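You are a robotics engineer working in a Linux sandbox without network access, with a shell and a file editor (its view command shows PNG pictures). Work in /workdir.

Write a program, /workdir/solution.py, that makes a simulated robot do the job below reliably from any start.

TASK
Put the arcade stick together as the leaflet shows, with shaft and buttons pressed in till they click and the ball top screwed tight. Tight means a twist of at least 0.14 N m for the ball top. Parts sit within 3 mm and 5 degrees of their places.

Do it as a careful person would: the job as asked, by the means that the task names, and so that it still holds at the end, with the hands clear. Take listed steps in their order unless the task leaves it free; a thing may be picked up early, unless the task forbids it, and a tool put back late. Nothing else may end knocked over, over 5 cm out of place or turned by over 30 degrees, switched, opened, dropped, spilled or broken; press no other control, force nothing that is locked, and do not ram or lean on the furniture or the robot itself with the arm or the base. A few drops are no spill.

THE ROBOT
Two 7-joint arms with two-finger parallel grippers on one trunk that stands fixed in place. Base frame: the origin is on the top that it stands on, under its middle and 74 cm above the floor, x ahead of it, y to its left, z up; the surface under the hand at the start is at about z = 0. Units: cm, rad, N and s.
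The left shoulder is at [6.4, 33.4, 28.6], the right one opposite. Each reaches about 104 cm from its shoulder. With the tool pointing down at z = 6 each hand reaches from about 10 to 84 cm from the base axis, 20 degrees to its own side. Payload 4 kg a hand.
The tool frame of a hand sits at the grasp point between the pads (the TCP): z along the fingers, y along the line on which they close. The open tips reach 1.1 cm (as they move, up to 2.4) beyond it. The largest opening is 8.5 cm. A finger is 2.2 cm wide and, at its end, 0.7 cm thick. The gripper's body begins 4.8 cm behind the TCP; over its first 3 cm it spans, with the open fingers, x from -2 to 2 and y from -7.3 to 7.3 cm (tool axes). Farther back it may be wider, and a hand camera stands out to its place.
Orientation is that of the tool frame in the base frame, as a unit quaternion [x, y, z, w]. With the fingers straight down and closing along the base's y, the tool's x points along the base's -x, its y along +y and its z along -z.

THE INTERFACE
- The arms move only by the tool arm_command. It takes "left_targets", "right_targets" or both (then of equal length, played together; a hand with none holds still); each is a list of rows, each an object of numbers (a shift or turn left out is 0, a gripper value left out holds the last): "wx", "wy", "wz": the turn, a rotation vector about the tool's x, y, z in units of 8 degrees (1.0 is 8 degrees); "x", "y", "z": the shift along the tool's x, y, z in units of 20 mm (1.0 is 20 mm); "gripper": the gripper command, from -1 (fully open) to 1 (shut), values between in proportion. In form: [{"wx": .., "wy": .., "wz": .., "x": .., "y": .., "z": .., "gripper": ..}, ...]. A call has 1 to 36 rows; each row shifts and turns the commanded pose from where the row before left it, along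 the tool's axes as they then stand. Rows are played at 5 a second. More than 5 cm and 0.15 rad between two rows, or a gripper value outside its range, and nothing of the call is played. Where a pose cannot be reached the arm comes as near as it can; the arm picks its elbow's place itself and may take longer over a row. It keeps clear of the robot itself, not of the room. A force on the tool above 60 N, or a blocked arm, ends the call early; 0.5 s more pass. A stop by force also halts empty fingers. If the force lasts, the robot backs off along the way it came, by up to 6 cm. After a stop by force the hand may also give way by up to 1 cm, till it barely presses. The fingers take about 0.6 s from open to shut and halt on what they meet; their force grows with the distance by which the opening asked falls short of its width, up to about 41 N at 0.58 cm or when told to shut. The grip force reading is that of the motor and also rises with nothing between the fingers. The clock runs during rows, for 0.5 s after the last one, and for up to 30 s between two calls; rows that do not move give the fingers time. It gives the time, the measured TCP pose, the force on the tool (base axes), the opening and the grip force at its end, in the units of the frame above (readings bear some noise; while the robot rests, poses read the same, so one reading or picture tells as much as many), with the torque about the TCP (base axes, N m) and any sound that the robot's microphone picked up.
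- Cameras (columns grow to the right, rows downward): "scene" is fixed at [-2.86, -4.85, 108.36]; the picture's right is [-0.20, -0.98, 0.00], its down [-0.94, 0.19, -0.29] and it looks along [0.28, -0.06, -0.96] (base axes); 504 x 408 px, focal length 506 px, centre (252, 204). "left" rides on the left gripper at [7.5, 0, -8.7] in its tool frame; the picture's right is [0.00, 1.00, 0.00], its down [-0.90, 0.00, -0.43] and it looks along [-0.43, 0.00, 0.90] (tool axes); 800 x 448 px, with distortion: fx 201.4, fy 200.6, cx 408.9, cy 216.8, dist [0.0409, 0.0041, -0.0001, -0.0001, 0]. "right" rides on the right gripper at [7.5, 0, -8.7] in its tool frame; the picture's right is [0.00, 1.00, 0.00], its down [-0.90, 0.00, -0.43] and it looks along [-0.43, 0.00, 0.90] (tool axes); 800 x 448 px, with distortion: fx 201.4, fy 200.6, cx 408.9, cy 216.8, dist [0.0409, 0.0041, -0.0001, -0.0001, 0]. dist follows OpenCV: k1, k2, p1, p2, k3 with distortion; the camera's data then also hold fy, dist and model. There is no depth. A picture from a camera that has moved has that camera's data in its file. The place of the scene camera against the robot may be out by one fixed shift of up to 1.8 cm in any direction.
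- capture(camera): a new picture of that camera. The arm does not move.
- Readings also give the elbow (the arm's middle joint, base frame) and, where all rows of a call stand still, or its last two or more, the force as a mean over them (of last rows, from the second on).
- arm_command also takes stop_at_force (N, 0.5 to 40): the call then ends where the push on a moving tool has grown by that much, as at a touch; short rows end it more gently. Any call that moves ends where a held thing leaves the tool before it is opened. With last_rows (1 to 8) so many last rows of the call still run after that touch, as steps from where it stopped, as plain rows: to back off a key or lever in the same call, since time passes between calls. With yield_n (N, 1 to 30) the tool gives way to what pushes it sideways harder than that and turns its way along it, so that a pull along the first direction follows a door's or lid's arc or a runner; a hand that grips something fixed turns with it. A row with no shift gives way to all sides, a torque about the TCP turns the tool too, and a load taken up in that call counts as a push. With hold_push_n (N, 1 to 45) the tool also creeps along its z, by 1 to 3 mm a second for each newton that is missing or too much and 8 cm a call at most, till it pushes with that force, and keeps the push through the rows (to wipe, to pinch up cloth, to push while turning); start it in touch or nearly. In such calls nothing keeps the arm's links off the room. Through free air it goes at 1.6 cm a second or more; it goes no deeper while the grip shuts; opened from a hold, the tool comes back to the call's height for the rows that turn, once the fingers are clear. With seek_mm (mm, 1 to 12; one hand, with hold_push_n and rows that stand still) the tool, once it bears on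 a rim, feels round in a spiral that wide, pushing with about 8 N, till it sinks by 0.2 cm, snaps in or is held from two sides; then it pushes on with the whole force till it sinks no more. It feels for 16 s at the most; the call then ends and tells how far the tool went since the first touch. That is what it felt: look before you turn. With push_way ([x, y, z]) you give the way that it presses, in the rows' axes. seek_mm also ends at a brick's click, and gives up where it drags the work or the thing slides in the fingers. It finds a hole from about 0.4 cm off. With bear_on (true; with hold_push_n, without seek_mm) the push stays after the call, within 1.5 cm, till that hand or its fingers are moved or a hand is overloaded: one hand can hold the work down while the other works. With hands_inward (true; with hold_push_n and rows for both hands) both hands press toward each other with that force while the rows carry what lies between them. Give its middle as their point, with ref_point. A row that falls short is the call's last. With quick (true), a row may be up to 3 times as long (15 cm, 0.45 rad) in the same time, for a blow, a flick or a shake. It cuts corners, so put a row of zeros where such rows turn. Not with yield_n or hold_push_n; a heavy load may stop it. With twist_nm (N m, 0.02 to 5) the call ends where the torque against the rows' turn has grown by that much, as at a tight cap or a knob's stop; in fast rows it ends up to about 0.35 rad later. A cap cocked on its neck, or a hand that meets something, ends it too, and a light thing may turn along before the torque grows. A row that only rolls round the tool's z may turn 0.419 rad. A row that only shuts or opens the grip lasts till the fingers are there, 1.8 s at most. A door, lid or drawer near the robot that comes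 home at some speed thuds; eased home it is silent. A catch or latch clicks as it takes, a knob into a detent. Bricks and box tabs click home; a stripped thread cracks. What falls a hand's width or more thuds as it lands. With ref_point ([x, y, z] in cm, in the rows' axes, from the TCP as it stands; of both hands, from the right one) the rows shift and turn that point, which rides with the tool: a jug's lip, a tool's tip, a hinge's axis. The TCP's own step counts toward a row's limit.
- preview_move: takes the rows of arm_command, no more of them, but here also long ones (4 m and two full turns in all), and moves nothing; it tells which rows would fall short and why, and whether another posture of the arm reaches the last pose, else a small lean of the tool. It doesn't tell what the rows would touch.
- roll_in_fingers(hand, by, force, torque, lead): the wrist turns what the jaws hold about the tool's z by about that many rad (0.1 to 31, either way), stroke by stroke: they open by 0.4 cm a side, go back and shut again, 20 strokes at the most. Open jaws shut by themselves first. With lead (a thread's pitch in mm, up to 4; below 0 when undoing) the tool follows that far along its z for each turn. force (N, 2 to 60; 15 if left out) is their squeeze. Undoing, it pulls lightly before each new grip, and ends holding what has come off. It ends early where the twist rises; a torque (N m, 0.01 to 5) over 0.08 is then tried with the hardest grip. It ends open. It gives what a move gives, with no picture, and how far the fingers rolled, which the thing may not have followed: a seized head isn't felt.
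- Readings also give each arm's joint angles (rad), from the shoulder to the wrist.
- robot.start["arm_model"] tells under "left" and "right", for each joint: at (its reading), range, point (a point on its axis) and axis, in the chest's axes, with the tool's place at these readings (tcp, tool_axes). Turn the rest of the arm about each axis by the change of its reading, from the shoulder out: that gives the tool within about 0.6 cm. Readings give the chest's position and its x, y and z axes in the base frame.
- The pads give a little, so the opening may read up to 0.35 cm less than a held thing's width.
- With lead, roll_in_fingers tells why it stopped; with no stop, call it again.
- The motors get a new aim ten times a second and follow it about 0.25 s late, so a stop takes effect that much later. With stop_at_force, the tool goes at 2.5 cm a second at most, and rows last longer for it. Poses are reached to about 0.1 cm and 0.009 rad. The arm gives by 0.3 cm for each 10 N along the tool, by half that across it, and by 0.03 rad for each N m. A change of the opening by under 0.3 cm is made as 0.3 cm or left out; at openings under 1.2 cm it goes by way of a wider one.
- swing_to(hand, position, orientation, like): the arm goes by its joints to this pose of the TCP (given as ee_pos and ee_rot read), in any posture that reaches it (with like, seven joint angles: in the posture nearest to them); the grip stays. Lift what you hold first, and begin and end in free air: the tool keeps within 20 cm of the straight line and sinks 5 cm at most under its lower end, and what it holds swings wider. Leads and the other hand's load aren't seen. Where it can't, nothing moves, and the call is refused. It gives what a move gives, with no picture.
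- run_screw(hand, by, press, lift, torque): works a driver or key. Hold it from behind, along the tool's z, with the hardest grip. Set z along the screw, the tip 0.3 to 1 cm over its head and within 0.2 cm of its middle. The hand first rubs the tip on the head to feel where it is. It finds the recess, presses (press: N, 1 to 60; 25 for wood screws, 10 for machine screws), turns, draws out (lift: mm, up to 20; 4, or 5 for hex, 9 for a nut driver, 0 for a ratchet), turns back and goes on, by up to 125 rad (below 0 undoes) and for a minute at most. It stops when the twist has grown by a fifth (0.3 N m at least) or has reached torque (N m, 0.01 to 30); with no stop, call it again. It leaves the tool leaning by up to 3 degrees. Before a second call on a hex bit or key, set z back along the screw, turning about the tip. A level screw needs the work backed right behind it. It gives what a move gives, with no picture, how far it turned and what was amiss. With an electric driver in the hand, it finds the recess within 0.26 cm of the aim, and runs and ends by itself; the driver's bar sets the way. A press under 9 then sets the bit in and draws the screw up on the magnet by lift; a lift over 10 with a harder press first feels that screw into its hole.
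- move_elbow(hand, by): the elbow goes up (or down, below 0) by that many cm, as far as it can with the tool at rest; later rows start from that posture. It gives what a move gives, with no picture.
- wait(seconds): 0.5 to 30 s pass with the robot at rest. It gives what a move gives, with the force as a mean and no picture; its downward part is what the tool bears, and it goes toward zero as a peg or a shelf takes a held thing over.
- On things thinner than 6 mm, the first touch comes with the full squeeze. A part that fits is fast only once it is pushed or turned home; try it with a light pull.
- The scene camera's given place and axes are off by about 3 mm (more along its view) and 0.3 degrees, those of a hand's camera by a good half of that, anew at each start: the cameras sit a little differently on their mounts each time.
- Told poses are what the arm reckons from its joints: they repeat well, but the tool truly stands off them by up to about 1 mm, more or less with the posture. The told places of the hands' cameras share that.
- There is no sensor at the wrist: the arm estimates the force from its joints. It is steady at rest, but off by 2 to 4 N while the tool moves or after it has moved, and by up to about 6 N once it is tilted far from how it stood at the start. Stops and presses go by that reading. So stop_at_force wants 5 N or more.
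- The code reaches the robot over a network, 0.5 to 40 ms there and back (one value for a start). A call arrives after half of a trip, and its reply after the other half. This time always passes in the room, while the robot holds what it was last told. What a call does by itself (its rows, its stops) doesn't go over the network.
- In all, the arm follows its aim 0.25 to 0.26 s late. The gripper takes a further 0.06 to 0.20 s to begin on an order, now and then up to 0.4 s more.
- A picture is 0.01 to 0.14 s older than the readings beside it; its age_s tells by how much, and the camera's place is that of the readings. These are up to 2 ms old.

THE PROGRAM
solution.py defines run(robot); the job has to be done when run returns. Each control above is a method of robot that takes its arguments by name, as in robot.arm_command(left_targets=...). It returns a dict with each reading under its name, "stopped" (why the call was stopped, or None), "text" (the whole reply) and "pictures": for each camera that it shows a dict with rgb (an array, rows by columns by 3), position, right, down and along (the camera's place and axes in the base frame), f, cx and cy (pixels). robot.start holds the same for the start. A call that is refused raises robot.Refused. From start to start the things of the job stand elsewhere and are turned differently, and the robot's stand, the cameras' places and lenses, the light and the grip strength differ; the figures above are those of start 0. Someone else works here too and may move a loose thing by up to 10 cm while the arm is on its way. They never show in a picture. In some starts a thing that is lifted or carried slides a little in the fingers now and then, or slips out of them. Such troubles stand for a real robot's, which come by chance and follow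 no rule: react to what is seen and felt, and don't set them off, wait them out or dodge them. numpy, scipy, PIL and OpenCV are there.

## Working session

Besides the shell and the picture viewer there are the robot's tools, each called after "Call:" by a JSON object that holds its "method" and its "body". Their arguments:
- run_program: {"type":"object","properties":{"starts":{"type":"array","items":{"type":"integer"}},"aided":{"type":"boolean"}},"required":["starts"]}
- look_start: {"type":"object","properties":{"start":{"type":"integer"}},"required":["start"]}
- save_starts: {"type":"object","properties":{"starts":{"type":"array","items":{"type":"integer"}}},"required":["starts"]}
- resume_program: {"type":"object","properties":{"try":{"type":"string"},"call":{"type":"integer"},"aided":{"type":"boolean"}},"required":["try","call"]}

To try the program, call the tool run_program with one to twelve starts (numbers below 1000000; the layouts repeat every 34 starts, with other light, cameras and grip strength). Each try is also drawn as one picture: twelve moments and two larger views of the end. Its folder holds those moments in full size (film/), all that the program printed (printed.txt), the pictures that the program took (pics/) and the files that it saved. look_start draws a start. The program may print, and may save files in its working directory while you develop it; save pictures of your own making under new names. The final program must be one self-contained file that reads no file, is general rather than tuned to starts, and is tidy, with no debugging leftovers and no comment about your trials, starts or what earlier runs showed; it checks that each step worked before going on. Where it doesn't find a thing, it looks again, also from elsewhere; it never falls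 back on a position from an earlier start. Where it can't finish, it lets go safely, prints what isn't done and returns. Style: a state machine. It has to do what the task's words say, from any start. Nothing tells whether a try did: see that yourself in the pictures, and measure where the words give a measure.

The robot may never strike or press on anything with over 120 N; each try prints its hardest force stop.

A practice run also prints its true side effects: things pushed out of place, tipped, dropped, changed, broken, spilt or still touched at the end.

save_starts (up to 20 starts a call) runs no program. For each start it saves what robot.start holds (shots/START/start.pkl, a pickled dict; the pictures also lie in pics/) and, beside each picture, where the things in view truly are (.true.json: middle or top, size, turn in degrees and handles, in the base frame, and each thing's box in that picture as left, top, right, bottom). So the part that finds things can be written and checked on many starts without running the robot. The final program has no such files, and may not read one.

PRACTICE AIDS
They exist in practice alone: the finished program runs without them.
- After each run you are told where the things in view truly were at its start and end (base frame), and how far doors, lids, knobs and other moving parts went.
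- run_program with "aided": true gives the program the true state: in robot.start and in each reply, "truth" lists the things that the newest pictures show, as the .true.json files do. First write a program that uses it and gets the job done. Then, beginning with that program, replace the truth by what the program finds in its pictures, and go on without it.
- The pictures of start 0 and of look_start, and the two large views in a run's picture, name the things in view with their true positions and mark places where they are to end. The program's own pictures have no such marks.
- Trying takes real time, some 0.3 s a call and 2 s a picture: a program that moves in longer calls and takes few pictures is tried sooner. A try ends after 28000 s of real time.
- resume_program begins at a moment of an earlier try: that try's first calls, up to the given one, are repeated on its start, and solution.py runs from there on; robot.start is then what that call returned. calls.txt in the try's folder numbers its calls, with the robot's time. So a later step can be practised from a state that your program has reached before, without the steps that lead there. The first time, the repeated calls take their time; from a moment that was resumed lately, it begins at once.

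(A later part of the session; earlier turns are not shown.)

```bash
cd /workdir; head -n 75 runs/029_start114/printed.txt | cut -c1-250
```

```text
right clock: 447.5
left_ee_pos: [46.87, 41.94, 34.06]
left_ee_rot: [0.708, -0.706, 0.001, -0.001]
left_contact_force: [-3.2, 0.9, 0.9]
left_mean force: [-3.21, 0.92, 0.81]
left_wrist_torque: [-0.2, -0.56, -0.05]
left_finger_gap: 1.76
left_gripper_force: 0.1
left_joint angles: [0.016, 0.255, 0.312, 1.463, -0.08, 1.433, 1.869]
left_elbow: [16.8, 33.39, 69.31]
right_ee_pos: [32.5, 0.55, 13.3]
right_ee_rot: [0.983, 0.186, 0.001, 0.0]
right_contact_force: [-0.7, 0.3, -1.9]
right_mean force: [-0.83, 0.71, -1.6]
right_wrist_torque: [0.11, -0.16, 0.08]
right_finger_gap: 3.4
right_gripper_force: 37.0
right_joint angles: [0.955, 0.487, 0.079, 1.836, -0.049, 0.819, -0.48]
right_elbow: [17.81, -17.2, 65.7]
right joints allow a turn about the tool's z of: [3.665, -4.712]
chest position: [0.01, 0.01, 28.57]
chest axes: [[1.0, 0.0, 0.0], [0.0, 1.0, 0.0], [0.0, 0.0, 1.0]]
0 STOPPED: None
clock: 513.0
right_ee_pos: [32.55, 0.59, 13.89]
right_ee_rot: [-0.092, 0.996, 0.004, 0.001]
right_contact_force: [-0.2, -1.0, -0.2]
right_mean force: [-0.2, -0.72, 0.05]
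right_wrist_torque: [0.2, -0.06, 0.0]
right_finger_gap: 4.92
right_gripper_force: 0.2
right_joint angles: [1.662, 0.778, 1.258, 1.859, -0.831, 1.148, -3.058]
fingers rolled: 15.882
strokes: 6
1 STOPPED: None
clock: 572.5
right_ee_pos: [32.46, 0.65, 14.25]
right_ee_rot: [-0.176, 0.984, 0.0, 0.004]
right_contact_force: [-0.3, 0.5, -1.0]
right_mean force: [-0.38, 0.66, -0.74]
right_wrist_torque: [0.03, -0.07, -0.08]
right_finger_gap: 5.08
right_gripper_force: 0.1
right_joint angles: [1.574, 0.646, 1.028, 1.85, -0.648, 1.019, -3.065]
fingers rolled: 12.392
strokes: 5
2 STOPPED: the grip shut on nothing
clock: 602.9
right_ee_pos: [32.5, 0.37, 15.49]
right_ee_rot: [0.984, 0.177, 0.002, -0.006]
right_contact_force: [-0.2, 1.1, 0.0]
right_mean force: [0.17, 1.31, 1.53]
right_wrist_torque: [-0.1, -0.04, -0.02]
right_finger_gap: 0.0
right_gripper_force: 29.7
right_joint angles: [0.997, 0.445, 0.145, 1.824, -0.091, 0.869, -0.45]
fingers rolled: 3.142
strokes: 2
stopped: the grip shut on nothing
3 STOPPED: the jaws are shut, and hold nothing
clock: 605.0
right_ee_pos: [32.5, 0.38, 15.49]
right_ee_rot: [0.984, 0.177, 0.002, -0.006]
right_contact_force: [-0.2, 0.9, -0.2]
right_mean force: [-0.19, 0.99, -0.14]
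right_wrist_torque: [-0.1, -0.03, -0.02]
right_finger_gap: 0.0
right_gripper_force: 29.4
right_joint angles: [0.997, 0.445, 0.145, 1.824, -0.091, 0.869, -0.452]
fingers rolled: 0.0
strokes: 0
stopped: the jaws are shut, and hold nothing
4 STOPPED: the jaws are shut, and hold nothing
clock: 607.0
right_ee_pos: [32.5, 0.38, 15.49]
```

View /workdir/runs/029_start114/film.png

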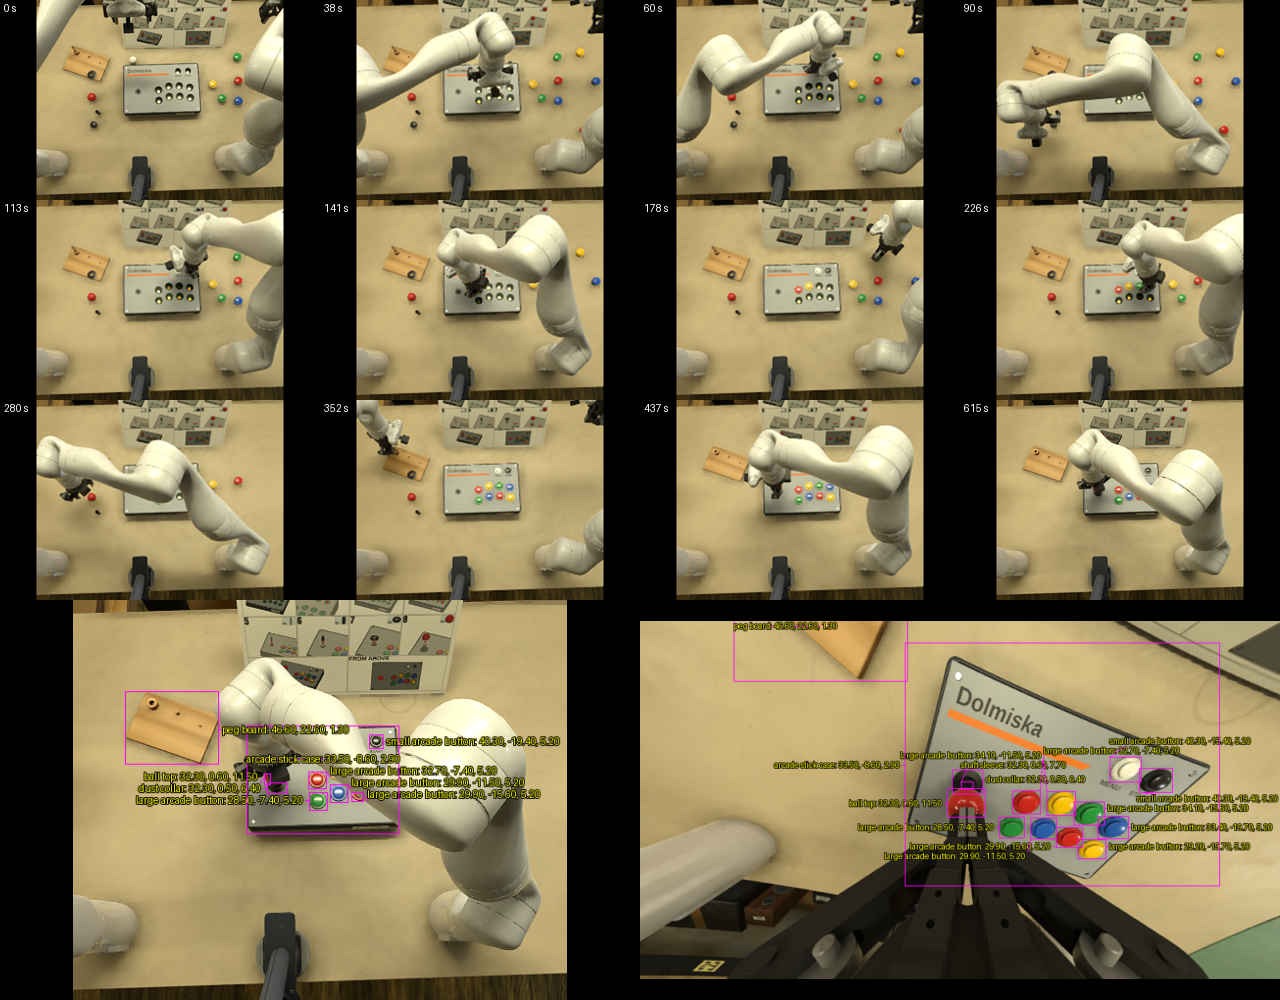

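```bash
cd /workdir/runs; for d in 026_* 027_*; do echo "== $d"; awk '/^SCREW/{f=1; print prev} f&&/roll/{print} {prev=$0}' $d/log.txt | sed -e "s/{'by.*lead': 1.0}//" -e 's/fingers rolled/r/; s/strokes/n/' -e 's/| [a-z]* joints allow[^|]*//' | cut -c1-190; done
```

```text
== 026_start100
  514 702.0 arm_ r n1 p[32.37  0.71 13.02] y-158.6/0.3/0.1 F[-1  2  0] g3.37 q[ 0.9  0.5  0.   1.8 -0.   0.8 -0.5]  
  515 769.0 roll r n0 p[32.24  0.72 12.77] y11.6/0.1/0.6 F[ 1  1 -1] g4.88 q[ 1.6  0.8  1.2  1.9 -0.8  1.1 -3.1]  r: 15.882 | n: 6
  516 830.2 roll r n0 p[32.28  0.67 12.56] y11.7/0.1/0.6 F[ 1  1 -1] g4.88 q[ 1.6  0.8  1.2  1.9 -0.8  1.1 -3.1]  r: 12.566 | n: 5
  517 885.2 roll r n0 p[32.26  0.63 12.48] y96.2/-0.6/0.2 F[1 1 1] g4.88 q[ 1.4  0.6  0.7  1.9 -0.5  0.9 -1.9]  r: 8.744 | n: 5 | stopped: the twist at the wrist rose to the torque asked for
  518 897.2 roll r n0 p[32.25  0.64 12.5 ] y89.4/-0.7/0.1 F[2 1 0] g4.88 q[ 1.4  0.6  0.7  1.9 -0.5  0.9 -2. ]  r: 0.035 | n: 2 | stopped: the twist at the wrist rose to the torque asked for
== 026_start101
  346 430.6 arm_ l n1 p[32.37 10.54 13.25] y36.1/-0.1/-0.0 F[1 0 0] g3.40 q[ 0.7  0.3  0.1  2.1 -0.   0.7  1.8]  
  347 494.0 roll l n0 p[32.36 10.59 12.94] y-93.5/0.2/0.5 F[2 1 1] g5.05 q[-0.2  0.8 -1.4  2.1  1.   1.1  3.1]  r: 14.835 | n: 6
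  348 553.6 roll l n0 p[32.42 10.65 12.98] y-93.8/-0.2/0.0 F[1 1 0] g5.05 q[-0.2  0.9 -1.4  2.1  1.   1.1  3.1]  r: 12.566 | n: 5
  349 621.3 roll l n0 p[32.4  10.59 12.95] y72.2/0.3/-0.1 F[ 1 -1  2] g4.95 q[ 0.2  0.4 -0.6  2.1  0.4  0.7  0.8]  r: 10.577 | n: 6 | stopped: the twist at the wrist rose to the torque asked
  350 633.3 roll l n0 p[32.42 10.61 12.97] y62.2/0.2/-0.1 F[1 0 2] g5.08 q[ 0.2  0.4 -0.7  2.1  0.4  0.7  0.9]  r: 0.035 | n: 2 | stopped: the twist at the wrist rose to the torque asked for
== 026_start53
  360 458.6 arm_ l n1 p[32.35 -4.3  13.18] y66.4/-0.3/0.1 F[ 0 -1 -1] g3.44 q[ 1.   0.5  0.   1.7 -0.   0.9  1. ]  
  361 521.5 roll l n0 p[32.32 -4.45 12.93] y-84.3/0.3/0.7 F[ 1 -2  3] g5.07 q[ 0.3  0.8 -1.1  1.7  0.8  1.1  2.9]  r: 15.184 | n: 6
  362 583.5 roll l n0 p[32.28 -4.42 12.78] y-84.3/0.0/0.9 F[2 1 1] g5.04 q[ 0.3  0.9 -1.1  1.7  0.9  1.1  2.9]  r: 12.566 | n: 5
  363 649.8 roll l n0 p[32.27 -4.38 12.76] y55.9/-0.6/-1.6 F[ 2 -3  2] g5.00 q[ 0.6  0.6 -0.5  1.7  0.4  0.9  0.8]  r: 9.931 | n: 6 | stopped: the twist at the wrist rose to the torque asked
  364 662.0 roll l n0 p[32.29 -4.36 12.78] y43.6/-0.7/-1.7 F[ 1 -1 -1] g5.11 q[ 0.6  0.6 -0.6  1.8  0.5  0.9  1. ]  r: 0.14 | n: 2 | stopped: the twist at the wrist rose to the torque asked 
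== 026_start54
  377 481.4 arm_ l n1 p[32.29 15.68 13.09] y81.2/0.0/0.2 F[-1  1  1] g3.44 q[ 0.3  0.3 -0.3  2.2  0.2  0.7  1. ]  
  378 545.5 roll l n0 p[32.29 15.68 12.87] y-98.6/-0.3/0.9 F[0 2 0] g5.09 q[-0.3  1.  -1.6  2.2  1.1  1.3  3.1]  r: 15.708 | n: 6
  379 606.2 roll l n0 p[32.28 15.67 12.82] y-98.7/-0.2/0.1 F[0 1 2] g5.09 q[-0.3  1.  -1.7  2.2  1.1  1.3  3.1]  r: 12.566 | n: 5
  380 662.6 roll l n0 p[32.26 15.68 12.75] y-44.3/-0.2/-0.4 F[-1  1  0] g5.09 q[-0.3  0.8 -1.4  2.2  0.9  1.1  2.3]  r: 9.128 | n: 5 | stopped: the twist at the wrist rose to the torque aske
  381 674.7 roll l n0 p[32.25 15.7  12.77] y-53.5/-0.1/-0.4 F[-1  0  1] g5.09 q[-0.3  0.8 -1.4  2.2  0.9  1.1  2.5]  r: 0.035 | n: 2 | stopped: the twist at the wrist rose to the torque aske
== 026_start59
  356 460.2 arm_ r n1 p[32.38  5.6  13.21] y-158.8/0.2/-0.1 F[1 0 0] g3.36 q[ 1.4  0.6  0.6  1.7 -0.4  0.9 -0.2]  
  357 524.0 roll r n0 p[32.4   5.6  13.12] y21.6/-0.5/0.3 F[ 2 -2  0] g4.93 q[ 1.6  0.8  1.1  1.7 -0.8  1.1 -3.1]  r: 15.708 | n: 6
  358 584.3 roll r n0 p[32.37  5.58 13.05] y21.4/-0.5/-0.2 F[ 2 -1 -2] g4.93 q[ 1.6  0.8  1.1  1.7 -0.8  1.1 -3.1]  r: 12.566 | n: 5
  359 638.8 roll r n0 p[32.4   5.65 12.9 ] y85.1/0.6/-1.0 F[ 0  0 -1] g4.93 q[ 1.4  0.6  0.7  1.7 -0.5  1.  -2.2]  r: 8.762 | n: 5 | stopped: the twist at the wrist rose to the torque asked 
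  360 650.8 roll r n0 p[32.4   5.66 12.89] y75.9/0.5/-1.0 F[1 0 0] g4.96 q[ 1.5  0.7  0.7  1.7 -0.5  1.  -2.3]  r: 0.14 | n: 2 | stopped: the twist at the wrist rose to the torque asked for
== 026_start60
  401 528.4 arm_ l n1 p[27.26 10.59 13.21] y51.3/0.4/-0.2 F[-2 -2  0] g3.47 q[ 0.2  0.4 -0.8  2.2  0.4  0.7  1. ]  
  402 593.5 roll l n0 p[27.29 10.59 12.98] y-109.0/-0.3/0.6 F[0 0 1] g5.03 q[-0.1  0.9 -1.6  2.2  1.   1.2  3.1]  r: 15.359 | n: 6
  403 654.1 roll l n0 p[27.35 10.69 12.85] y-109.6/-0.6/-0.1 F[ 0  0 -1] g5.03 q[-0.1  1.  -1.6  2.2  1.   1.3  3.1]  r: 12.566 | n: 5
  404 708.1 roll l n0 p[27.32 10.69 12.76] y-49.9/0.4/-0.7 F[-1  0  0] g4.99 q[-0.1  0.7 -1.4  2.2  0.9  1.   2.2]  r: 8.762 | n: 5 | stopped: the twist at the wrist rose to the torque asked
  405 720.2 roll l n0 p[27.31 10.76 12.8 ] y-60.2/0.6/-1.2 F[-1  1  0] g4.99 q[-0.1  0.8 -1.4  2.2  0.9  1.   2.4]  r: 0.14 | n: 2 | stopped: the twist at the wrist rose to the torque asked 
== 026_start61
  363 458.4 arm_ r n1 p[32.35 -4.37 13.16] y-158.6/0.0/-0.1 F[-3  0  0] g3.39 q[ 0.8  0.4  0.   2.  -0.   0.8 -0.4]  
  364 524.5 roll r n0 p[32.31 -4.4  12.86] y1.9/-0.1/-0.0 F[-1  0  0] g5.01 q[ 1.7  0.8  1.3  2.  -0.9  1.1 -3.1]  r: 16.057 | n: 6
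  365 585.9 roll r n0 p[32.36 -4.38 12.72] y1.7/0.2/0.8 F[ 0 -1 -1] g5.01 q[ 1.6  0.7  1.3  2.  -0.9  1.1 -3.1]  r: 12.566 | n: 5
  366 642.2 roll r n0 p[32.36 -4.34 12.64] y56.5/-0.1/-0.6 F[ 0  0 -1] g4.92 q[ 1.5  0.6  1.   2.  -0.6  0.9 -2.4]  r: 9.076 | n: 5 | stopped: the twist at the wrist rose to the torque asked
  367 654.2 roll r n0 p[32.38 -4.32 12.66] y48.2/-0.2/-0.6 F[ 0 -1  0] g4.95 q[ 1.5  0.6  1.   2.  -0.6  0.9 -2.5]  r: 0.035 | n: 2 | stopped: the twist at the wrist rose to the torque asked
== 026_start75
  380 487.6 arm_ r n1 p[18.71 -1.55 13.14] y-173.5/-0.0/0.1 F[-2  1 -1] g3.44 q[ 1.2  0.3  0.1  2.1 -0.   0.7 -1. ]  
  381 552.5 roll r n0 p[18.84 -1.58 12.9 ] y36.5/0.2/0.5 F[-1  3  1] g5.04 q[ 1.9  0.5  1.   2.1 -0.6  0.8 -3.1]  r: 15.184 | n: 6
  382 614.5 roll r n0 p[18.84 -1.54 12.83] y36.7/-0.3/0.0 F[0 0 0] g5.04 q[ 1.9  0.5  1.   2.1 -0.6  0.8 -3.1]  r: 12.566 | n: 5
  383 679.4 roll r n0 p[18.83 -1.52 12.75] y-177.3/0.3/0.9 F[-1  2  0] g5.00 q[ 1.4  0.4  0.2  2.1 -0.1  0.7 -1. ]  r: 9.652 | n: 6 | stopped: the twist at the wrist rose to the torque asked
  384 691.4 roll r n0 p[18.8  -1.51 12.77] y172.5/0.2/0.9 F[-1  1  0] g5.00 q[ 1.4  0.4  0.3  2.1 -0.1  0.7 -1.2]  r: 0.035 | n: 2 | stopped: the twist at the wrist rose to the torque asked 
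== 026_start96
  389 495.4 arm_ l n1 p[32.32 15.61 13.1 ] y36.2/0.0/0.3 F[3 1 2] g3.43 q[ 0.3  0.3 -0.4  2.2  0.2  0.7  1.7]  
  390 558.5 roll l n0 p[32.31 15.64 12.92] y-93.6/-0.3/0.3 F[1 0 1] g5.08 q[-0.3  0.9 -1.5  2.2  1.   1.2  3.1]  r: 14.835 | n: 6
  391 618.0 roll l n0 p[32.29 15.59 12.73] y-93.6/-0.7/-0.4 F[1 0 1] g5.08 q[-0.3  0.9 -1.5  2.2  1.   1.2  3.1]  r: 12.566 | n: 5
  392 684.8 roll l n0 p[32.32 15.69 12.66] y82.5/1.0/0.7 F[2 1 1] g4.99 q[-0.   0.4 -0.7  2.2  0.4  0.7  0.7]  r: 10.402 | n: 6 | stopped: the twist at the wrist rose to the torque asked for
  393 696.7 roll l n0 p[32.31 15.64 12.66] y75.4/0.9/0.7 F[1 0 1] g4.93 q[-0.   0.4 -0.7  2.2  0.4  0.7  0.8]  r: 0.035 | n: 2 | stopped: the twist at the wrist rose to the torque asked for
== 026_start97
  356 460.2 arm_ r n1 p[32.32  5.62 13.13] y-158.8/0.5/0.1 F[-1  0  0] g3.43 q[ 1.2  0.6  0.4  1.7 -0.3  0.9 -0.4]  
  357 524.5 roll r n0 p[32.23  5.6  12.88] y21.3/-0.4/-0.8 F[ 0 -1  0] g5.07 q[ 1.6  0.8  1.1  1.7 -0.8  1.1 -3.1]  r: 15.708 | n: 6
  358 585.1 roll r n0 p[32.24  5.61 12.7 ] y30.7/-0.3/-0.8 F[-2  0  0] g5.07 q[ 1.5  0.7  0.8  1.7 -0.6  1.  -3.1]  r: 12.392 | n: 5
  359 640.2 roll r n0 p[32.28  5.59 12.66] y87.1/0.6/0.2 F[-1  1 -1] g5.07 q[ 1.3  0.6  0.5  1.7 -0.4  0.9 -2.3]  r: 9.006 | n: 5 | stopped: the twist at the wrist rose to the torque asked f
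  360 652.3 roll r n0 p[32.29  5.62 12.69] y77.1/0.4/0.2 F[-2 -1  0] g5.07 q[ 1.3  0.6  0.6  1.7 -0.4  0.9 -2.4]  r: 0.035 | n: 2 | stopped: the twist at the wrist rose to the torque asked f
== 026_start98
  391 496.2 arm_ l n1 p[32.51  5.64 13.21] y21.5/0.1/-0.1 F[1 0 0] g3.35 q[ 0.6  0.4 -0.2  2.   0.1  0.8  1.8]  
  392 559.4 roll l n0 p[32.41  5.57 12.88] y-88.9/-0.6/-0.2 F[ 0 -2  1] g4.87 q[ 0.   0.8 -1.3  2.   0.9  1.1  3. ]  r: 14.486 | n: 6
  393 619.2 roll l n0 p[32.41  5.66 12.62] y-89.1/0.2/0.1 F[-1 -1  1] g4.87 q[ 0.   0.8 -1.3  2.   0.9  1.1  3. ]  r: 12.566 | n: 5
  394 684.2 roll l n0 p[32.42  5.55 12.56] y95.1/-0.2/-0.0 F[1 0 1] g4.87 q[ 0.5  0.5 -0.4  2.   0.3  0.8  0.4]  r: 10.105 | n: 6 | stopped: the twist at the wrist rose to the torque asked f
  395 696.2 roll l n0 p[32.41  5.59 12.57] y85.5/-0.3/0.0 F[1 0 1] g4.87 q[ 0.4  0.5 -0.5  2.   0.3  0.8  0.5]  r: 0.14 | n: 2 | stopped: the twist at the wrist rose to the torque asked for
== 026_start99
  435 575.2 arm_ l n1 p[32.37 -4.45 13.23] y-8.8/0.1/0.2 F[-4  3  1] g3.43 q[ 0.5  0.7 -0.7  1.7  0.5  1.   1.9]  
  436 637.1 roll l n0 p[32.38 -4.42 12.99] y-89.0/-0.1/0.1 F[1 0 2] g5.08 q[ 0.3  0.9 -1.2  1.7  0.9  1.2  3. ]  r: 13.963 | n: 5
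  437 696.5 roll l n0 p[32.36 -4.46 12.74] y-89.0/-0.4/0.7 F[1 0 0] g5.08 q[ 0.3  0.9 -1.2  1.7  0.9  1.2  3. ]  r: 12.566 | n: 5
  438 763.8 roll l n0 p[32.38 -4.4  12.67] y54.3/-0.1/-1.1 F[-1 -1  1] g5.12 q[ 0.6  0.6 -0.5  1.7  0.4  0.9  0.9]  r: 10.996 | n: 6 | stopped: the twist at the wrist rose to the torque aske
  439 775.9 roll l n0 p[32.41 -4.38 12.68] y42.3/-0.3/-1.2 F[-1  1  1] g5.08 q[ 0.6  0.6 -0.6  1.7  0.5  0.9  1. ]  r: 0.035 | n: 2 | stopped: the twist at the wrist rose to the torque asked
== 027_start102
  367 466.8 arm_ r n1 p[32.19  5.64 14.03] y-173.5/0.0/0.0 F[2 1 1] g3.46 q[ 1.1  0.6  0.2  1.7 -0.1  0.9 -0.7]  
  368 530.4 roll r n0 p[32.2   5.6  13.81] y26.7/-0.2/0.7 F[ 0 -2  1] g5.12 q[ 1.6  0.7  0.9  1.7 -0.7  1.1 -3.1]  r: 15.359 | n: 6
  369 591.5 roll r n0 p[32.21  5.61 13.64] y26.3/0.1/0.2 F[0 0 2] g5.12 q[ 1.6  0.7  0.9  1.7 -0.7  1.1 -3.1]  r: 12.566 | n: 5
  370 657.3 roll r n0 p[32.23  5.58 13.7 ] y175.2/0.3/-1.5 F[1 0 0] g5.12 q[ 1.1  0.5  0.2  1.7 -0.2  0.9 -0.9]  r: 9.809 | n: 6 | stopped: the twist at the wrist rose to the torque asked fo
  371 669.4 roll r n0 p[32.21  5.57 13.78] y164.6/0.4/-1.7 F[0 0 1] g4.95 q[ 1.1  0.5  0.3  1.7 -0.2  0.9 -1.1]  r: 0.14 | n: 2 | stopped: the twist at the wrist rose to the torque asked for
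== 027_start103
  381 520.3 arm_ l n1 p[32.21 -4.56 13.07] y66.4/-0.4/0.0 F[-5 -2 -1] g3.45 q[ 0.9  0.6 -0.1  1.7  0.1  0.9  1. ]  
  382 583.4 roll l n0 p[32.3  -4.47 12.87] y-83.8/-0.1/-0.2 F[-2 -1  0] g4.99 q[ 0.3  0.9 -1.1  1.7  0.8  1.1  2.9]  r: 15.184 | n: 6
  383 644.0 roll l n0 p[32.32 -4.39 12.7 ] y-84.1/0.2/-0.5 F[-1  0 -1] g4.92 q[ 0.3  0.9 -1.1  1.7  0.9  1.2  2.9]  r: 12.566 | n: 5
  384 708.6 roll l n0 p[32.29 -4.37 12.57] y71.3/-0.3/0.1 F[-2  0 -2] g4.99 q[ 0.7  0.6 -0.5  1.7  0.3  0.9  0.6]  r: 9.652 | n: 6 | stopped: the twist at the wrist rose to the torque asked 
  385 720.5 roll l n0 p[32.29 -4.36 12.59] y63.9/-0.3/-0.0 F[-3 -1 -2] g4.92 q[ 0.6  0.6 -0.5  1.7  0.4  0.9  0.7]  r: 0.035 | n: 2 | stopped: the twist at the wrist rose to the torque asked
== 027_start104
  377 487.7 arm_ r n1 p[27.33 10.6  13.1 ] y-143.8/-0.1/-0.1 F[-1  1  0] g3.47 q[ 1.3  0.6  0.2  1.6 -0.2  0.9 -0.3]  
  378 550.9 roll r n0 p[27.31 10.65 12.89] y46.3/-0.1/-0.4 F[0 0 0] g5.12 q[ 1.6  0.7  0.7  1.7 -0.5  1.  -3. ]  r: 15.533 | n: 6
  379 611.8 roll r n0 p[27.32 10.64 12.84] y45.9/0.0/-0.4 F[ 0  0 -1] g5.09 q[ 1.5  0.7  0.7  1.6 -0.5  1.  -3.1]  r: 12.566 | n: 5
  380 676.9 roll r n0 p[27.28 10.62 12.79] y-163.7/-0.4/1.0 F[ 0  1 -1] g5.04 q[ 1.1  0.6 -0.1  1.6  0.1  0.9 -0.9]  r: 9.809 | n: 6 | stopped: the twist at the wrist rose to the torque aske
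  381 688.9 roll r n0 p[27.29 10.62 12.8 ] y-172.7/-0.5/0.9 F[0 0 0] g4.96 q[ 1.1  0.6 -0.   1.6  0.   0.9 -1. ]  r: 0.035 | n: 2 | stopped: the twist at the wrist rose to the torque asked f
== 027_start105
  374 470.4 arm_ l n1 p[32.24 15.6  13.11] y126.5/-0.1/0.6 F[0 2 0] g3.40 q[ 0.5  0.3 -0.1  2.2  0.   0.7  0.3]  
  375 536.2 roll l n0 p[32.26 15.6  12.89] y-93.4/-0.1/0.1 F[0 2 1] g4.88 q[-0.3  0.9 -1.5  2.2  1.   1.2  3.1]  r: 16.406 | n: 6
  376 595.7 roll l n0 p[32.27 15.61 12.76] y-93.4/0.0/0.3 F[0 0 2] g4.88 q[-0.3  0.9 -1.5  2.2  1.   1.2  3.1]  r: 12.566 | n: 5
  377 649.6 roll l n0 p[32.25 15.57 12.69] y26.5/-0.2/-0.7 F[0 1 1] g4.92 q[-0.2  0.5 -1.1  2.2  0.7  0.8  1.4]  r: 7.854 | n: 5 | stopped: the twist at the wrist rose to the torque asked fo
  378 661.5 roll l n0 p[32.29 15.58 12.71] y19.0/-0.3/-0.8 F[0 2 2] g4.92 q[-0.2  0.5 -1.1  2.2  0.7  0.8  1.5]  r: 0.14 | n: 2 | stopped: the twist at the wrist rose to the torque asked for
== 027_start106
  409 532.1 arm_ r n1 p[27.44 10.65 13.17] y-158.6/0.1/-0.5 F[0 0 0] g3.47 q[ 1.1  0.6  0.   1.6 -0.   0.9 -0.7]  
  410 596.1 roll r n0 p[27.24 10.55 13.05] y41.2/-0.1/-0.0 F[ 2  1 -1] g5.07 q[ 1.6  0.7  0.8  1.7 -0.6  1.  -3.1]  r: 15.359 | n: 6
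  411 655.3 roll r n0 p[27.31 10.57 13.07] y41.3/-0.6/0.4 F[0 1 0] g5.12 q[ 1.6  0.7  0.8  1.7 -0.6  1.  -3.1]  r: 12.566 | n: 5
  412 723.6 roll r n0 p[27.26 10.56 12.95] y29.9/-0.3/0.5 F[1 2 0] g5.07 q[ 1.7  0.8  1.1  1.7 -0.8  1.1 -3.1]  r: 8.674 | n: 8
  413 748.5 roll r n0 p[27.33 10.56 13.02] y139.6/-0.0/-0.7 F[ 1  2 -1] g5.07 q[ 1.5  0.6  0.5  1.7 -0.4  0.9 -1.5]  r: 1.065 | n: 3 | stopped: the twist at the wrist rose to the torque aske
  414 760.5 roll r n0 p[27.3  10.59 13.02] y129.8/-0.1/-0.8 F[ 0  0 -1] g5.12 q[ 1.5  0.6  0.6  1.7 -0.4  0.9 -1.6]  r: 0.14 | n: 2 | stopped: the twist at the wrist rose to the torque asked
== 027_start107
  400 526.4 arm_ l n1 p[32.24 15.55 13.25] y96.3/0.0/-0.2 F[1 0 0] g3.36 q[ 0.1  0.4 -0.6  2.2  0.3  0.7  0.5]  
  401 590.0 roll l n0 p[32.27 15.49 13.08] y-94.1/-0.7/-0.3 F[0 3 0] g4.93 q[-0.3  0.9 -1.6  2.2  1.   1.2  3.1]  r: 15.882 | n: 6
  402 649.5 roll l n0 p[32.27 15.57 12.9 ] y-93.9/-0.1/-0.7 F[-1  2  0] g4.93 q[-0.3  0.9 -1.6  2.2  1.   1.2  3.1]  r: 12.566 | n: 5
  403 704.6 roll l n0 p[32.31 15.53 12.76] y-21.6/0.7/0.8 F[-1  2  0] g4.93 q[-0.2  0.6 -1.2  2.1  0.8  0.9  2.1]  r: 8.936 | n: 5 | stopped: the twist at the wrist rose to the torque asked 
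  404 716.6 roll l n0 p[32.32 15.51 12.77] y-30.1/0.6/0.8 F[-1  2  2] g4.96 q[-0.3  0.7 -1.3  2.2  0.8  1.   2.2]  r: 0.14 | n: 2 | stopped: the twist at the wrist rose to the torque asked f
== 027_start108
  423 562.9 arm_ l n1 p[32.31  0.78 13.64] y96.5/-0.2/-0.0 F[1 4 1] g3.48 q[ 0.8  0.5 -0.1  1.9  0.1  0.8  0.5]  
  424 627.4 roll l n0 p[32.31  0.62 13.38] y-84.0/0.4/0.1 F[-1 -1 -1] g5.04 q[ 0.2  0.8 -1.2  1.8  0.8  1.1  2.9]  r: 15.708 | n: 6
  425 686.6 roll l n0 p[32.34  0.61 13.26] y-84.3/-0.1/0.4 F[ 0 -2  0] g5.04 q[ 0.2  0.8 -1.2  1.8  0.9  1.1  2.9]  r: 12.566 | n: 5
  426 743.2 roll l n0 p[32.35  0.59 13.11] y-40.2/0.0/-0.3 F[2 0 2] g5.04 q[ 0.2  0.7 -1.   1.8  0.7  1.   2.3]  r: 9.233 | n: 5 | stopped: the twist at the wrist rose to the torque asked fo
  427 755.3 roll l n0 p[32.35  0.58 13.11] y-52.1/-0.0/-0.4 F[1 0 1] g5.04 q[ 0.2  0.8 -1.1  1.8  0.8  1.   2.4]  r: 0.035 | n: 2 | stopped: the twist at the wrist rose to the torque asked f
== 027_start109
  356 456.1 arm_ r n1 p[18.88 -1.45 13.1 ] y-173.8/0.1/0.0 F[-1 -3 -1] g3.45 q[ 1.3  0.3  0.1  2.1 -0.1  0.7 -1. ]  
  357 519.3 roll r n0 p[18.86 -1.47 12.83] y46.2/0.6/1.0 F[-2 -2  0] g5.01 q[ 1.7  0.4  0.7  2.1 -0.4  0.7 -3.1]  r: 15.01 | n: 6
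  358 581.7 roll r n0 p[18.9  -1.44 12.58] y36.4/0.3/0.8 F[-1 -4 -3] g5.01 q[ 1.9  0.5  1.   2.1 -0.6  0.8 -3.1]  r: 12.741 | n: 5
  359 648.1 roll r n0 p[18.87 -1.47 12.41] y-170.4/-0.8/-0.6 F[ 1 -3 -1] g5.01 q[ 1.3  0.4  0.2  2.1 -0.1  0.7 -0.9]  r: 9.826 | n: 6 | stopped: the twist at the wrist rose to the torque ask
  360 659.7 roll r n0 p[18.86 -1.47 12.43] y-177.4/-0.9/-0.7 F[-2 -2 -1] g4.89 q[ 1.3  0.4  0.2  2.1 -0.2  0.7 -1. ]  r: 0.035 | n: 2 | stopped: the twist at the wrist rose to the torque ask
== 027_start110
  409 537.0 arm_ r n1 p[32.28 15.57 13.13] y-158.7/-0.0/-0.4 F[-1 -2  0] g3.43 q[ 1.2  0.7  0.2  1.4 -0.1  1.  -0.6]  
  410 599.2 roll r n0 p[32.22 15.61 13.13] y50.4/-0.5/-0.5 F[ 1 -1  1] g4.91 q[ 1.4  0.8  0.6  1.4 -0.5  1.1 -3. ]  r: 15.184 | n: 6
  411 658.8 roll r n0 p[32.28 15.59 13.2 ] y50.1/-0.0/0.1 F[ 1 -1  0] g4.97 q[ 1.4  0.8  0.6  1.4 -0.5  1.1 -3. ]  r: 12.566 | n: 5
  412 722.1 roll r n0 p[32.27 15.62 13.25] y-164.5/0.4/0.5 F[-1 -1  2] g4.97 q[ 1.1  0.7 -0.1  1.4  0.1  1.1 -0.8]  r: 9.652 | n: 6 | stopped: the twist at the wrist rose to the torque asked
  413 733.9 roll r n0 p[32.27 15.61 13.26] y-171.4/0.3/0.5 F[-2 -1  1] g5.07 q[ 1.1  0.7 -0.   1.4  0.   1.1 -0.9]  r: 0.035 | n: 2 | stopped: the twist at the wrist rose to the torque asked
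== 027_start111
  466 646.7 arm_ r n1 p[32.14 15.62 13.22] y-173.6/-0.2/0.1 F[-2  3 -2] g3.36 q[ 1.2  0.7  0.2  1.4 -0.2  1.1 -0.8]  
  467 710.4 roll r n0 p[32.31 15.62 13.01] y46.2/0.1/0.2 F[-1  0 -2] g4.93 q[ 1.4  0.8  0.6  1.4 -0.5  1.1 -3. ]  r: 15.01 | n: 6
  468 769.8 roll r n0 p[32.36 15.68 12.82] y45.6/-0.4/-0.0 F[-2  0 -2] g4.87 q[ 1.4  0.8  0.6  1.4 -0.5  1.1 -3.1]  r: 12.566 | n: 5
  469 834.1 roll r n0 p[32.37 15.61 12.77] y-169.6/0.4/-0.7 F[ 1  0 -1] g4.93 q[ 1.1  0.7 -0.   1.4  0.   1.  -0.9]  r: 9.652 | n: 6 | stopped: the twist at the wrist rose to the torque aske
  470 846.1 roll r n0 p[32.34 15.61 12.78] y-179.7/0.2/-0.8 F[ 1  0 -2] g4.93 q[ 1.1  0.7  0.   1.4 -0.   1.  -1.1]  r: 0.035 | n: 2 | stopped: the twist at the wrist rose to the torque aske
== 027_start112
  440 593.6 arm_ r n1 p[32.31 -4.57 13.18] y126.3/0.3/0.1 F[1 2 0] g3.49 q[ 1.   0.4  0.2  2.  -0.1  0.8 -1.7]  
  441 657.5 roll r n0 p[32.22 -4.46 13.  ] y6.1/0.4/0.6 F[0 3 0] g5.12 q[ 1.6  0.7  1.2  2.  -0.8  1.  -3.1]  r: 14.661 | n: 6
  442 718.7 roll r n0 p[32.2  -4.46 12.82] y5.6/0.2/0.6 F[0 1 1] g5.12 q[ 1.6  0.7  1.2  2.  -0.8  1.  -3.1]  r: 12.566 | n: 5
  443 787.3 roll r n0 p[32.26 -4.46 12.73] y-179.5/-0.2/-0.5 F[0 2 2] g5.03 q[ 1.1  0.4  0.3  2.  -0.2  0.8 -0.6]  r: 10.455 | n: 6 | stopped: the twist at the wrist rose to the torque asked
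  444 799.1 roll r n0 p[32.28 -4.47 12.75] y169.3/-0.2/-0.7 F[1 1 1] g5.03 q[ 1.1  0.4  0.4  2.  -0.2  0.8 -0.8]  r: 0.035 | n: 2 | stopped: the twist at the wrist rose to the torque asked f
== 027_start113
  361 452.7 arm_ l n1 p[32.39  5.65 13.1 ] y21.4/-0.7/-0.1 F[ 4 -1  0] g3.43 q[ 0.4  0.5 -0.6  2.   0.4  0.8  1.6]  
  362 515.8 roll l n0 p[32.25  5.63 13.02] y-89.0/0.3/0.3 F[ 2 -1  0] g4.91 q[ 0.   0.8 -1.3  2.   0.9  1.1  3. ]  r: 14.486 | n: 6
  363 575.2 roll l n0 p[32.25  5.59 12.99] y-89.4/-0.2/0.3 F[0 1 0] g4.99 q[ 0.   0.8 -1.3  2.   0.9  1.1  3. ]  r: 12.566 | n: 5
  364 640.2 roll l n0 p[32.25  5.6  12.98] y95.1/-0.4/-0.3 F[ 1  0 -1] g4.91 q[ 0.5  0.5 -0.5  2.   0.3  0.8  0.4]  r: 10.105 | n: 6 | stopped: the twist at the wrist rose to the torque aske
  365 652.1 roll l n0 p[32.24  5.6  13.  ] y86.9/-0.4/-0.4 F[1 0 1] g4.99 q[ 0.4  0.5 -0.5  2.   0.3  0.8  0.5]  r: 0.035 | n: 2 | stopped: the twist at the wrist rose to the torque asked fo
```

```bash
cd /workdir/runs/028_start121; sed -n 330,475p calls.txt | awk '{printf "%s:%s:%s  ", $1,$2,substr($4,1,4)} END{print ""}'; ls pics | grep png | tr '\n' ' '; cat ../../dev/mont.py
```

```text
330:433.4:arm_  331:434.5:arm_  332:435.1:prev  333:437.8:arm_  334:437.9:capt  335:438.4:prev  336:440.0:arm_  337:440.0:capt  338:441.2:arm_  339:443.1:arm_  340:444.2:arm_  341:444.3:prev  342:447.6:arm_  343:447.6:capt  344:448.6:arm_  345:450.3:arm_  346:452.1:arm_  347:453.0:arm_  348:454.1:arm_  349:455.5:arm_  350:457.2:arm_  351:458.6:arm_  352:459.7:arm_  353:459.7:prev  354:464.1:arm_  355:465.4:arm_  356:465.4:capt  357:465.4:capt  358:467.9:arm_  359:468.0:capt  360:468.0:capt  361:470.1:arm_  362:470.2:capt  363:470.2:capt  364:472.7:arm_  365:472.7:capt  366:472.8:capt  367:475.3:arm_  368:477.4:swin  369:482.5:arm_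  370:482.5:capt  371:482.6:capt  372:485.3:arm_  373:485.4:capt  374:485.4:capt  375:488.1:arm_  376:488.1:capt  377:488.2:capt  378:490.9:arm_  379:490.9:capt  380:490.9:capt  381:493.6:arm_  382:500.1:swin  383:503.4:arm_  384:503.4:prev  385:505.9:arm_  386:507.8:move  387:507.9:capt  388:507.9:prev  389:510.6:arm_  390:510.6:capt  391:510.7:prev  392:513.6:arm_  393:513.6:capt  394:514.5:prev  395:517.6:arm_  396:518.4:arm_  397:518.4:capt  398:518.4:capt  399:520.9:arm_  400:520.9:capt  401:521.0:capt  402:523.3:arm_  403:523.3:capt  404:523.4:capt  405:526.0:arm_  406:526.0:capt  407:526.0:capt  408:528.5:arm_  409:533.8:arm_  410:533.8:capt  411:533.9:capt  412:536.6:arm_  413:536.6:capt  414:536.7:capt  415:539.4:arm_  416:539.4:capt  417:539.5:capt  418:542.1:arm_  419:542.2:capt  420:542.2:capt  421:544.8:arm_  422:551.2:swin  423:553.7:swin  424:556.7:arm_  425:556.7:prev  426:559.2:arm_  427:559.3:capt  428:559.3:prev  429:562.0:arm_  430:562.1:capt  431:562.1:prev  432:565.0:arm_  433:565.1:capt  434:565.7:prev  435:568.9:arm_  436:569.6:arm_  437:569.6:capt  438:569.6:capt  439:572.0:arm_  440:572.0:capt  441:572.0:capt  442:574.2:arm_  443:574.2:capt  444:574.2:capt  445:576.7:arm_  446:576.8:capt  447:576.8:capt  448:579.1:arm_  449:584.0:arm_  450:584.0:capt  451:584.1:capt  452:586.8:arm_  453:586.8:capt  454:586.9:capt  455:589.6:arm_  456:589.6:capt  457:589.6:capt  458:592.3:arm_  459:592.4:capt  460:592.4:capt  461:595.2:arm_  462:601.6:swin  463:604.8:swin  464:607.8:arm_  465:607.9:prev  466:610.4:arm_  467:610.4:capt  468:610.5:prev  469:613.2:arm_  470:613.2:capt  471:613.2:prev  472:616.2:arm_  473:616.2:capt  474:616.9:prev  475:620.0:arm_  
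000_left.png 000_right.png 000_scene.png 008_left.png 009_right.png 011_left.png 012_right.png 015_left.png 016_right.png 018_left.png 019_right.png 026_right.png 030_right.png 033_right.png 037_right.png 040_right.png 047_right.png 062_right.png 065_right.png 073_right.png 088_right.png 092_right.png 099_right.png 113_right.png 117_right.png 124_right.png 141_left.png 144_left.png 148_left.png 153_left.png 156_left.png 163_left.png 181_right.png 184_right.png 196_right.png 199_right.png 206_right.png 221_right.png 225_right.png 228_right.png 231_right.png 238_right.png 251_right.png 254_right.png 266_right.png 269_right.png 272_right.png 277_left.png 278_right.png 280_left.png 281_right.png 283_left.png 284_right.png 286_left.png 287_right.png 293_right.png 296_right.png 299_right.png 302_right.png 314_right.png 318_right.png 329_right.png 333_right.png 339_right.png 352_right.png 355_right.png 361_right.png 375_right.png 378_right.png 384_right.png 398_left.png 399_right.png 401_left.png 402_right.png 404_left.png 405_right.png 407_left.png 408_right.png 413_left.png 414_right.png 416_left.png 417_right.png 419_left.png 420_right.png 422_left.png 423_right.png 430_right.png 434_right.png 437_right.png 441_left.png 442_right.png 444_left.png 445_right.png 447_left.png 448_right.png 450_left.png 451_right.png 454_left.png 455_right.png 457_left.png 458_right.png 461_left.png 462_right.png 464_left.png 465_right.png 472_right.png 475_right.png 478_right.png 483_left.png 484_right.png 486_left.png 487_right.png 489_left.png 490_right.png 492_left.png 493_right.png 496_left.png 497_right.png 499_left.png 500_right.png 502_left.png 503_right.png 505_left.png 506_right.png 514_right.png 517_right.png 520_right.png import sys,cv2,numpy as np
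# usage: mont.py cols scale crop(x0,y0,x1,y1|-) files...
cols=int(sys.argv[1]); sc=float(sys.argv[2]); crop=sys.argv[3]
ims=[]
for f in sys.argv[4:]:
    im=cv2.imread(f)
    if crop!='-':
        x0,y0,x1,y1=map(int,crop.split(',')); im=im[y0:y1,x0:x1]
    im=cv2.resize(im,None,fx=sc,fy=sc,interpolation=cv2.INTER_CUBIC if sc>1 else cv2.INTER_AREA)
    cv2.putText(im,f.split('/')[-1][:-4],(3,14),0,.5,(255,0,255),1); ims.append(im)
h=max(i.shape[0] for i in ims); w=max(i.shape[1] for i in ims)
ims=[cv2.copyMakeBorder(i,0,h-i.shape[0],0,w-i.shape[1],0) for i in ims]
while len(ims)%cols: ims.append(ims[0]*0)
cv2.imwrite('/workdir/m.png',np.vstack([np.hstack(ims[r:r+cols]) for r in range(0,len(ims),cols)]))
```

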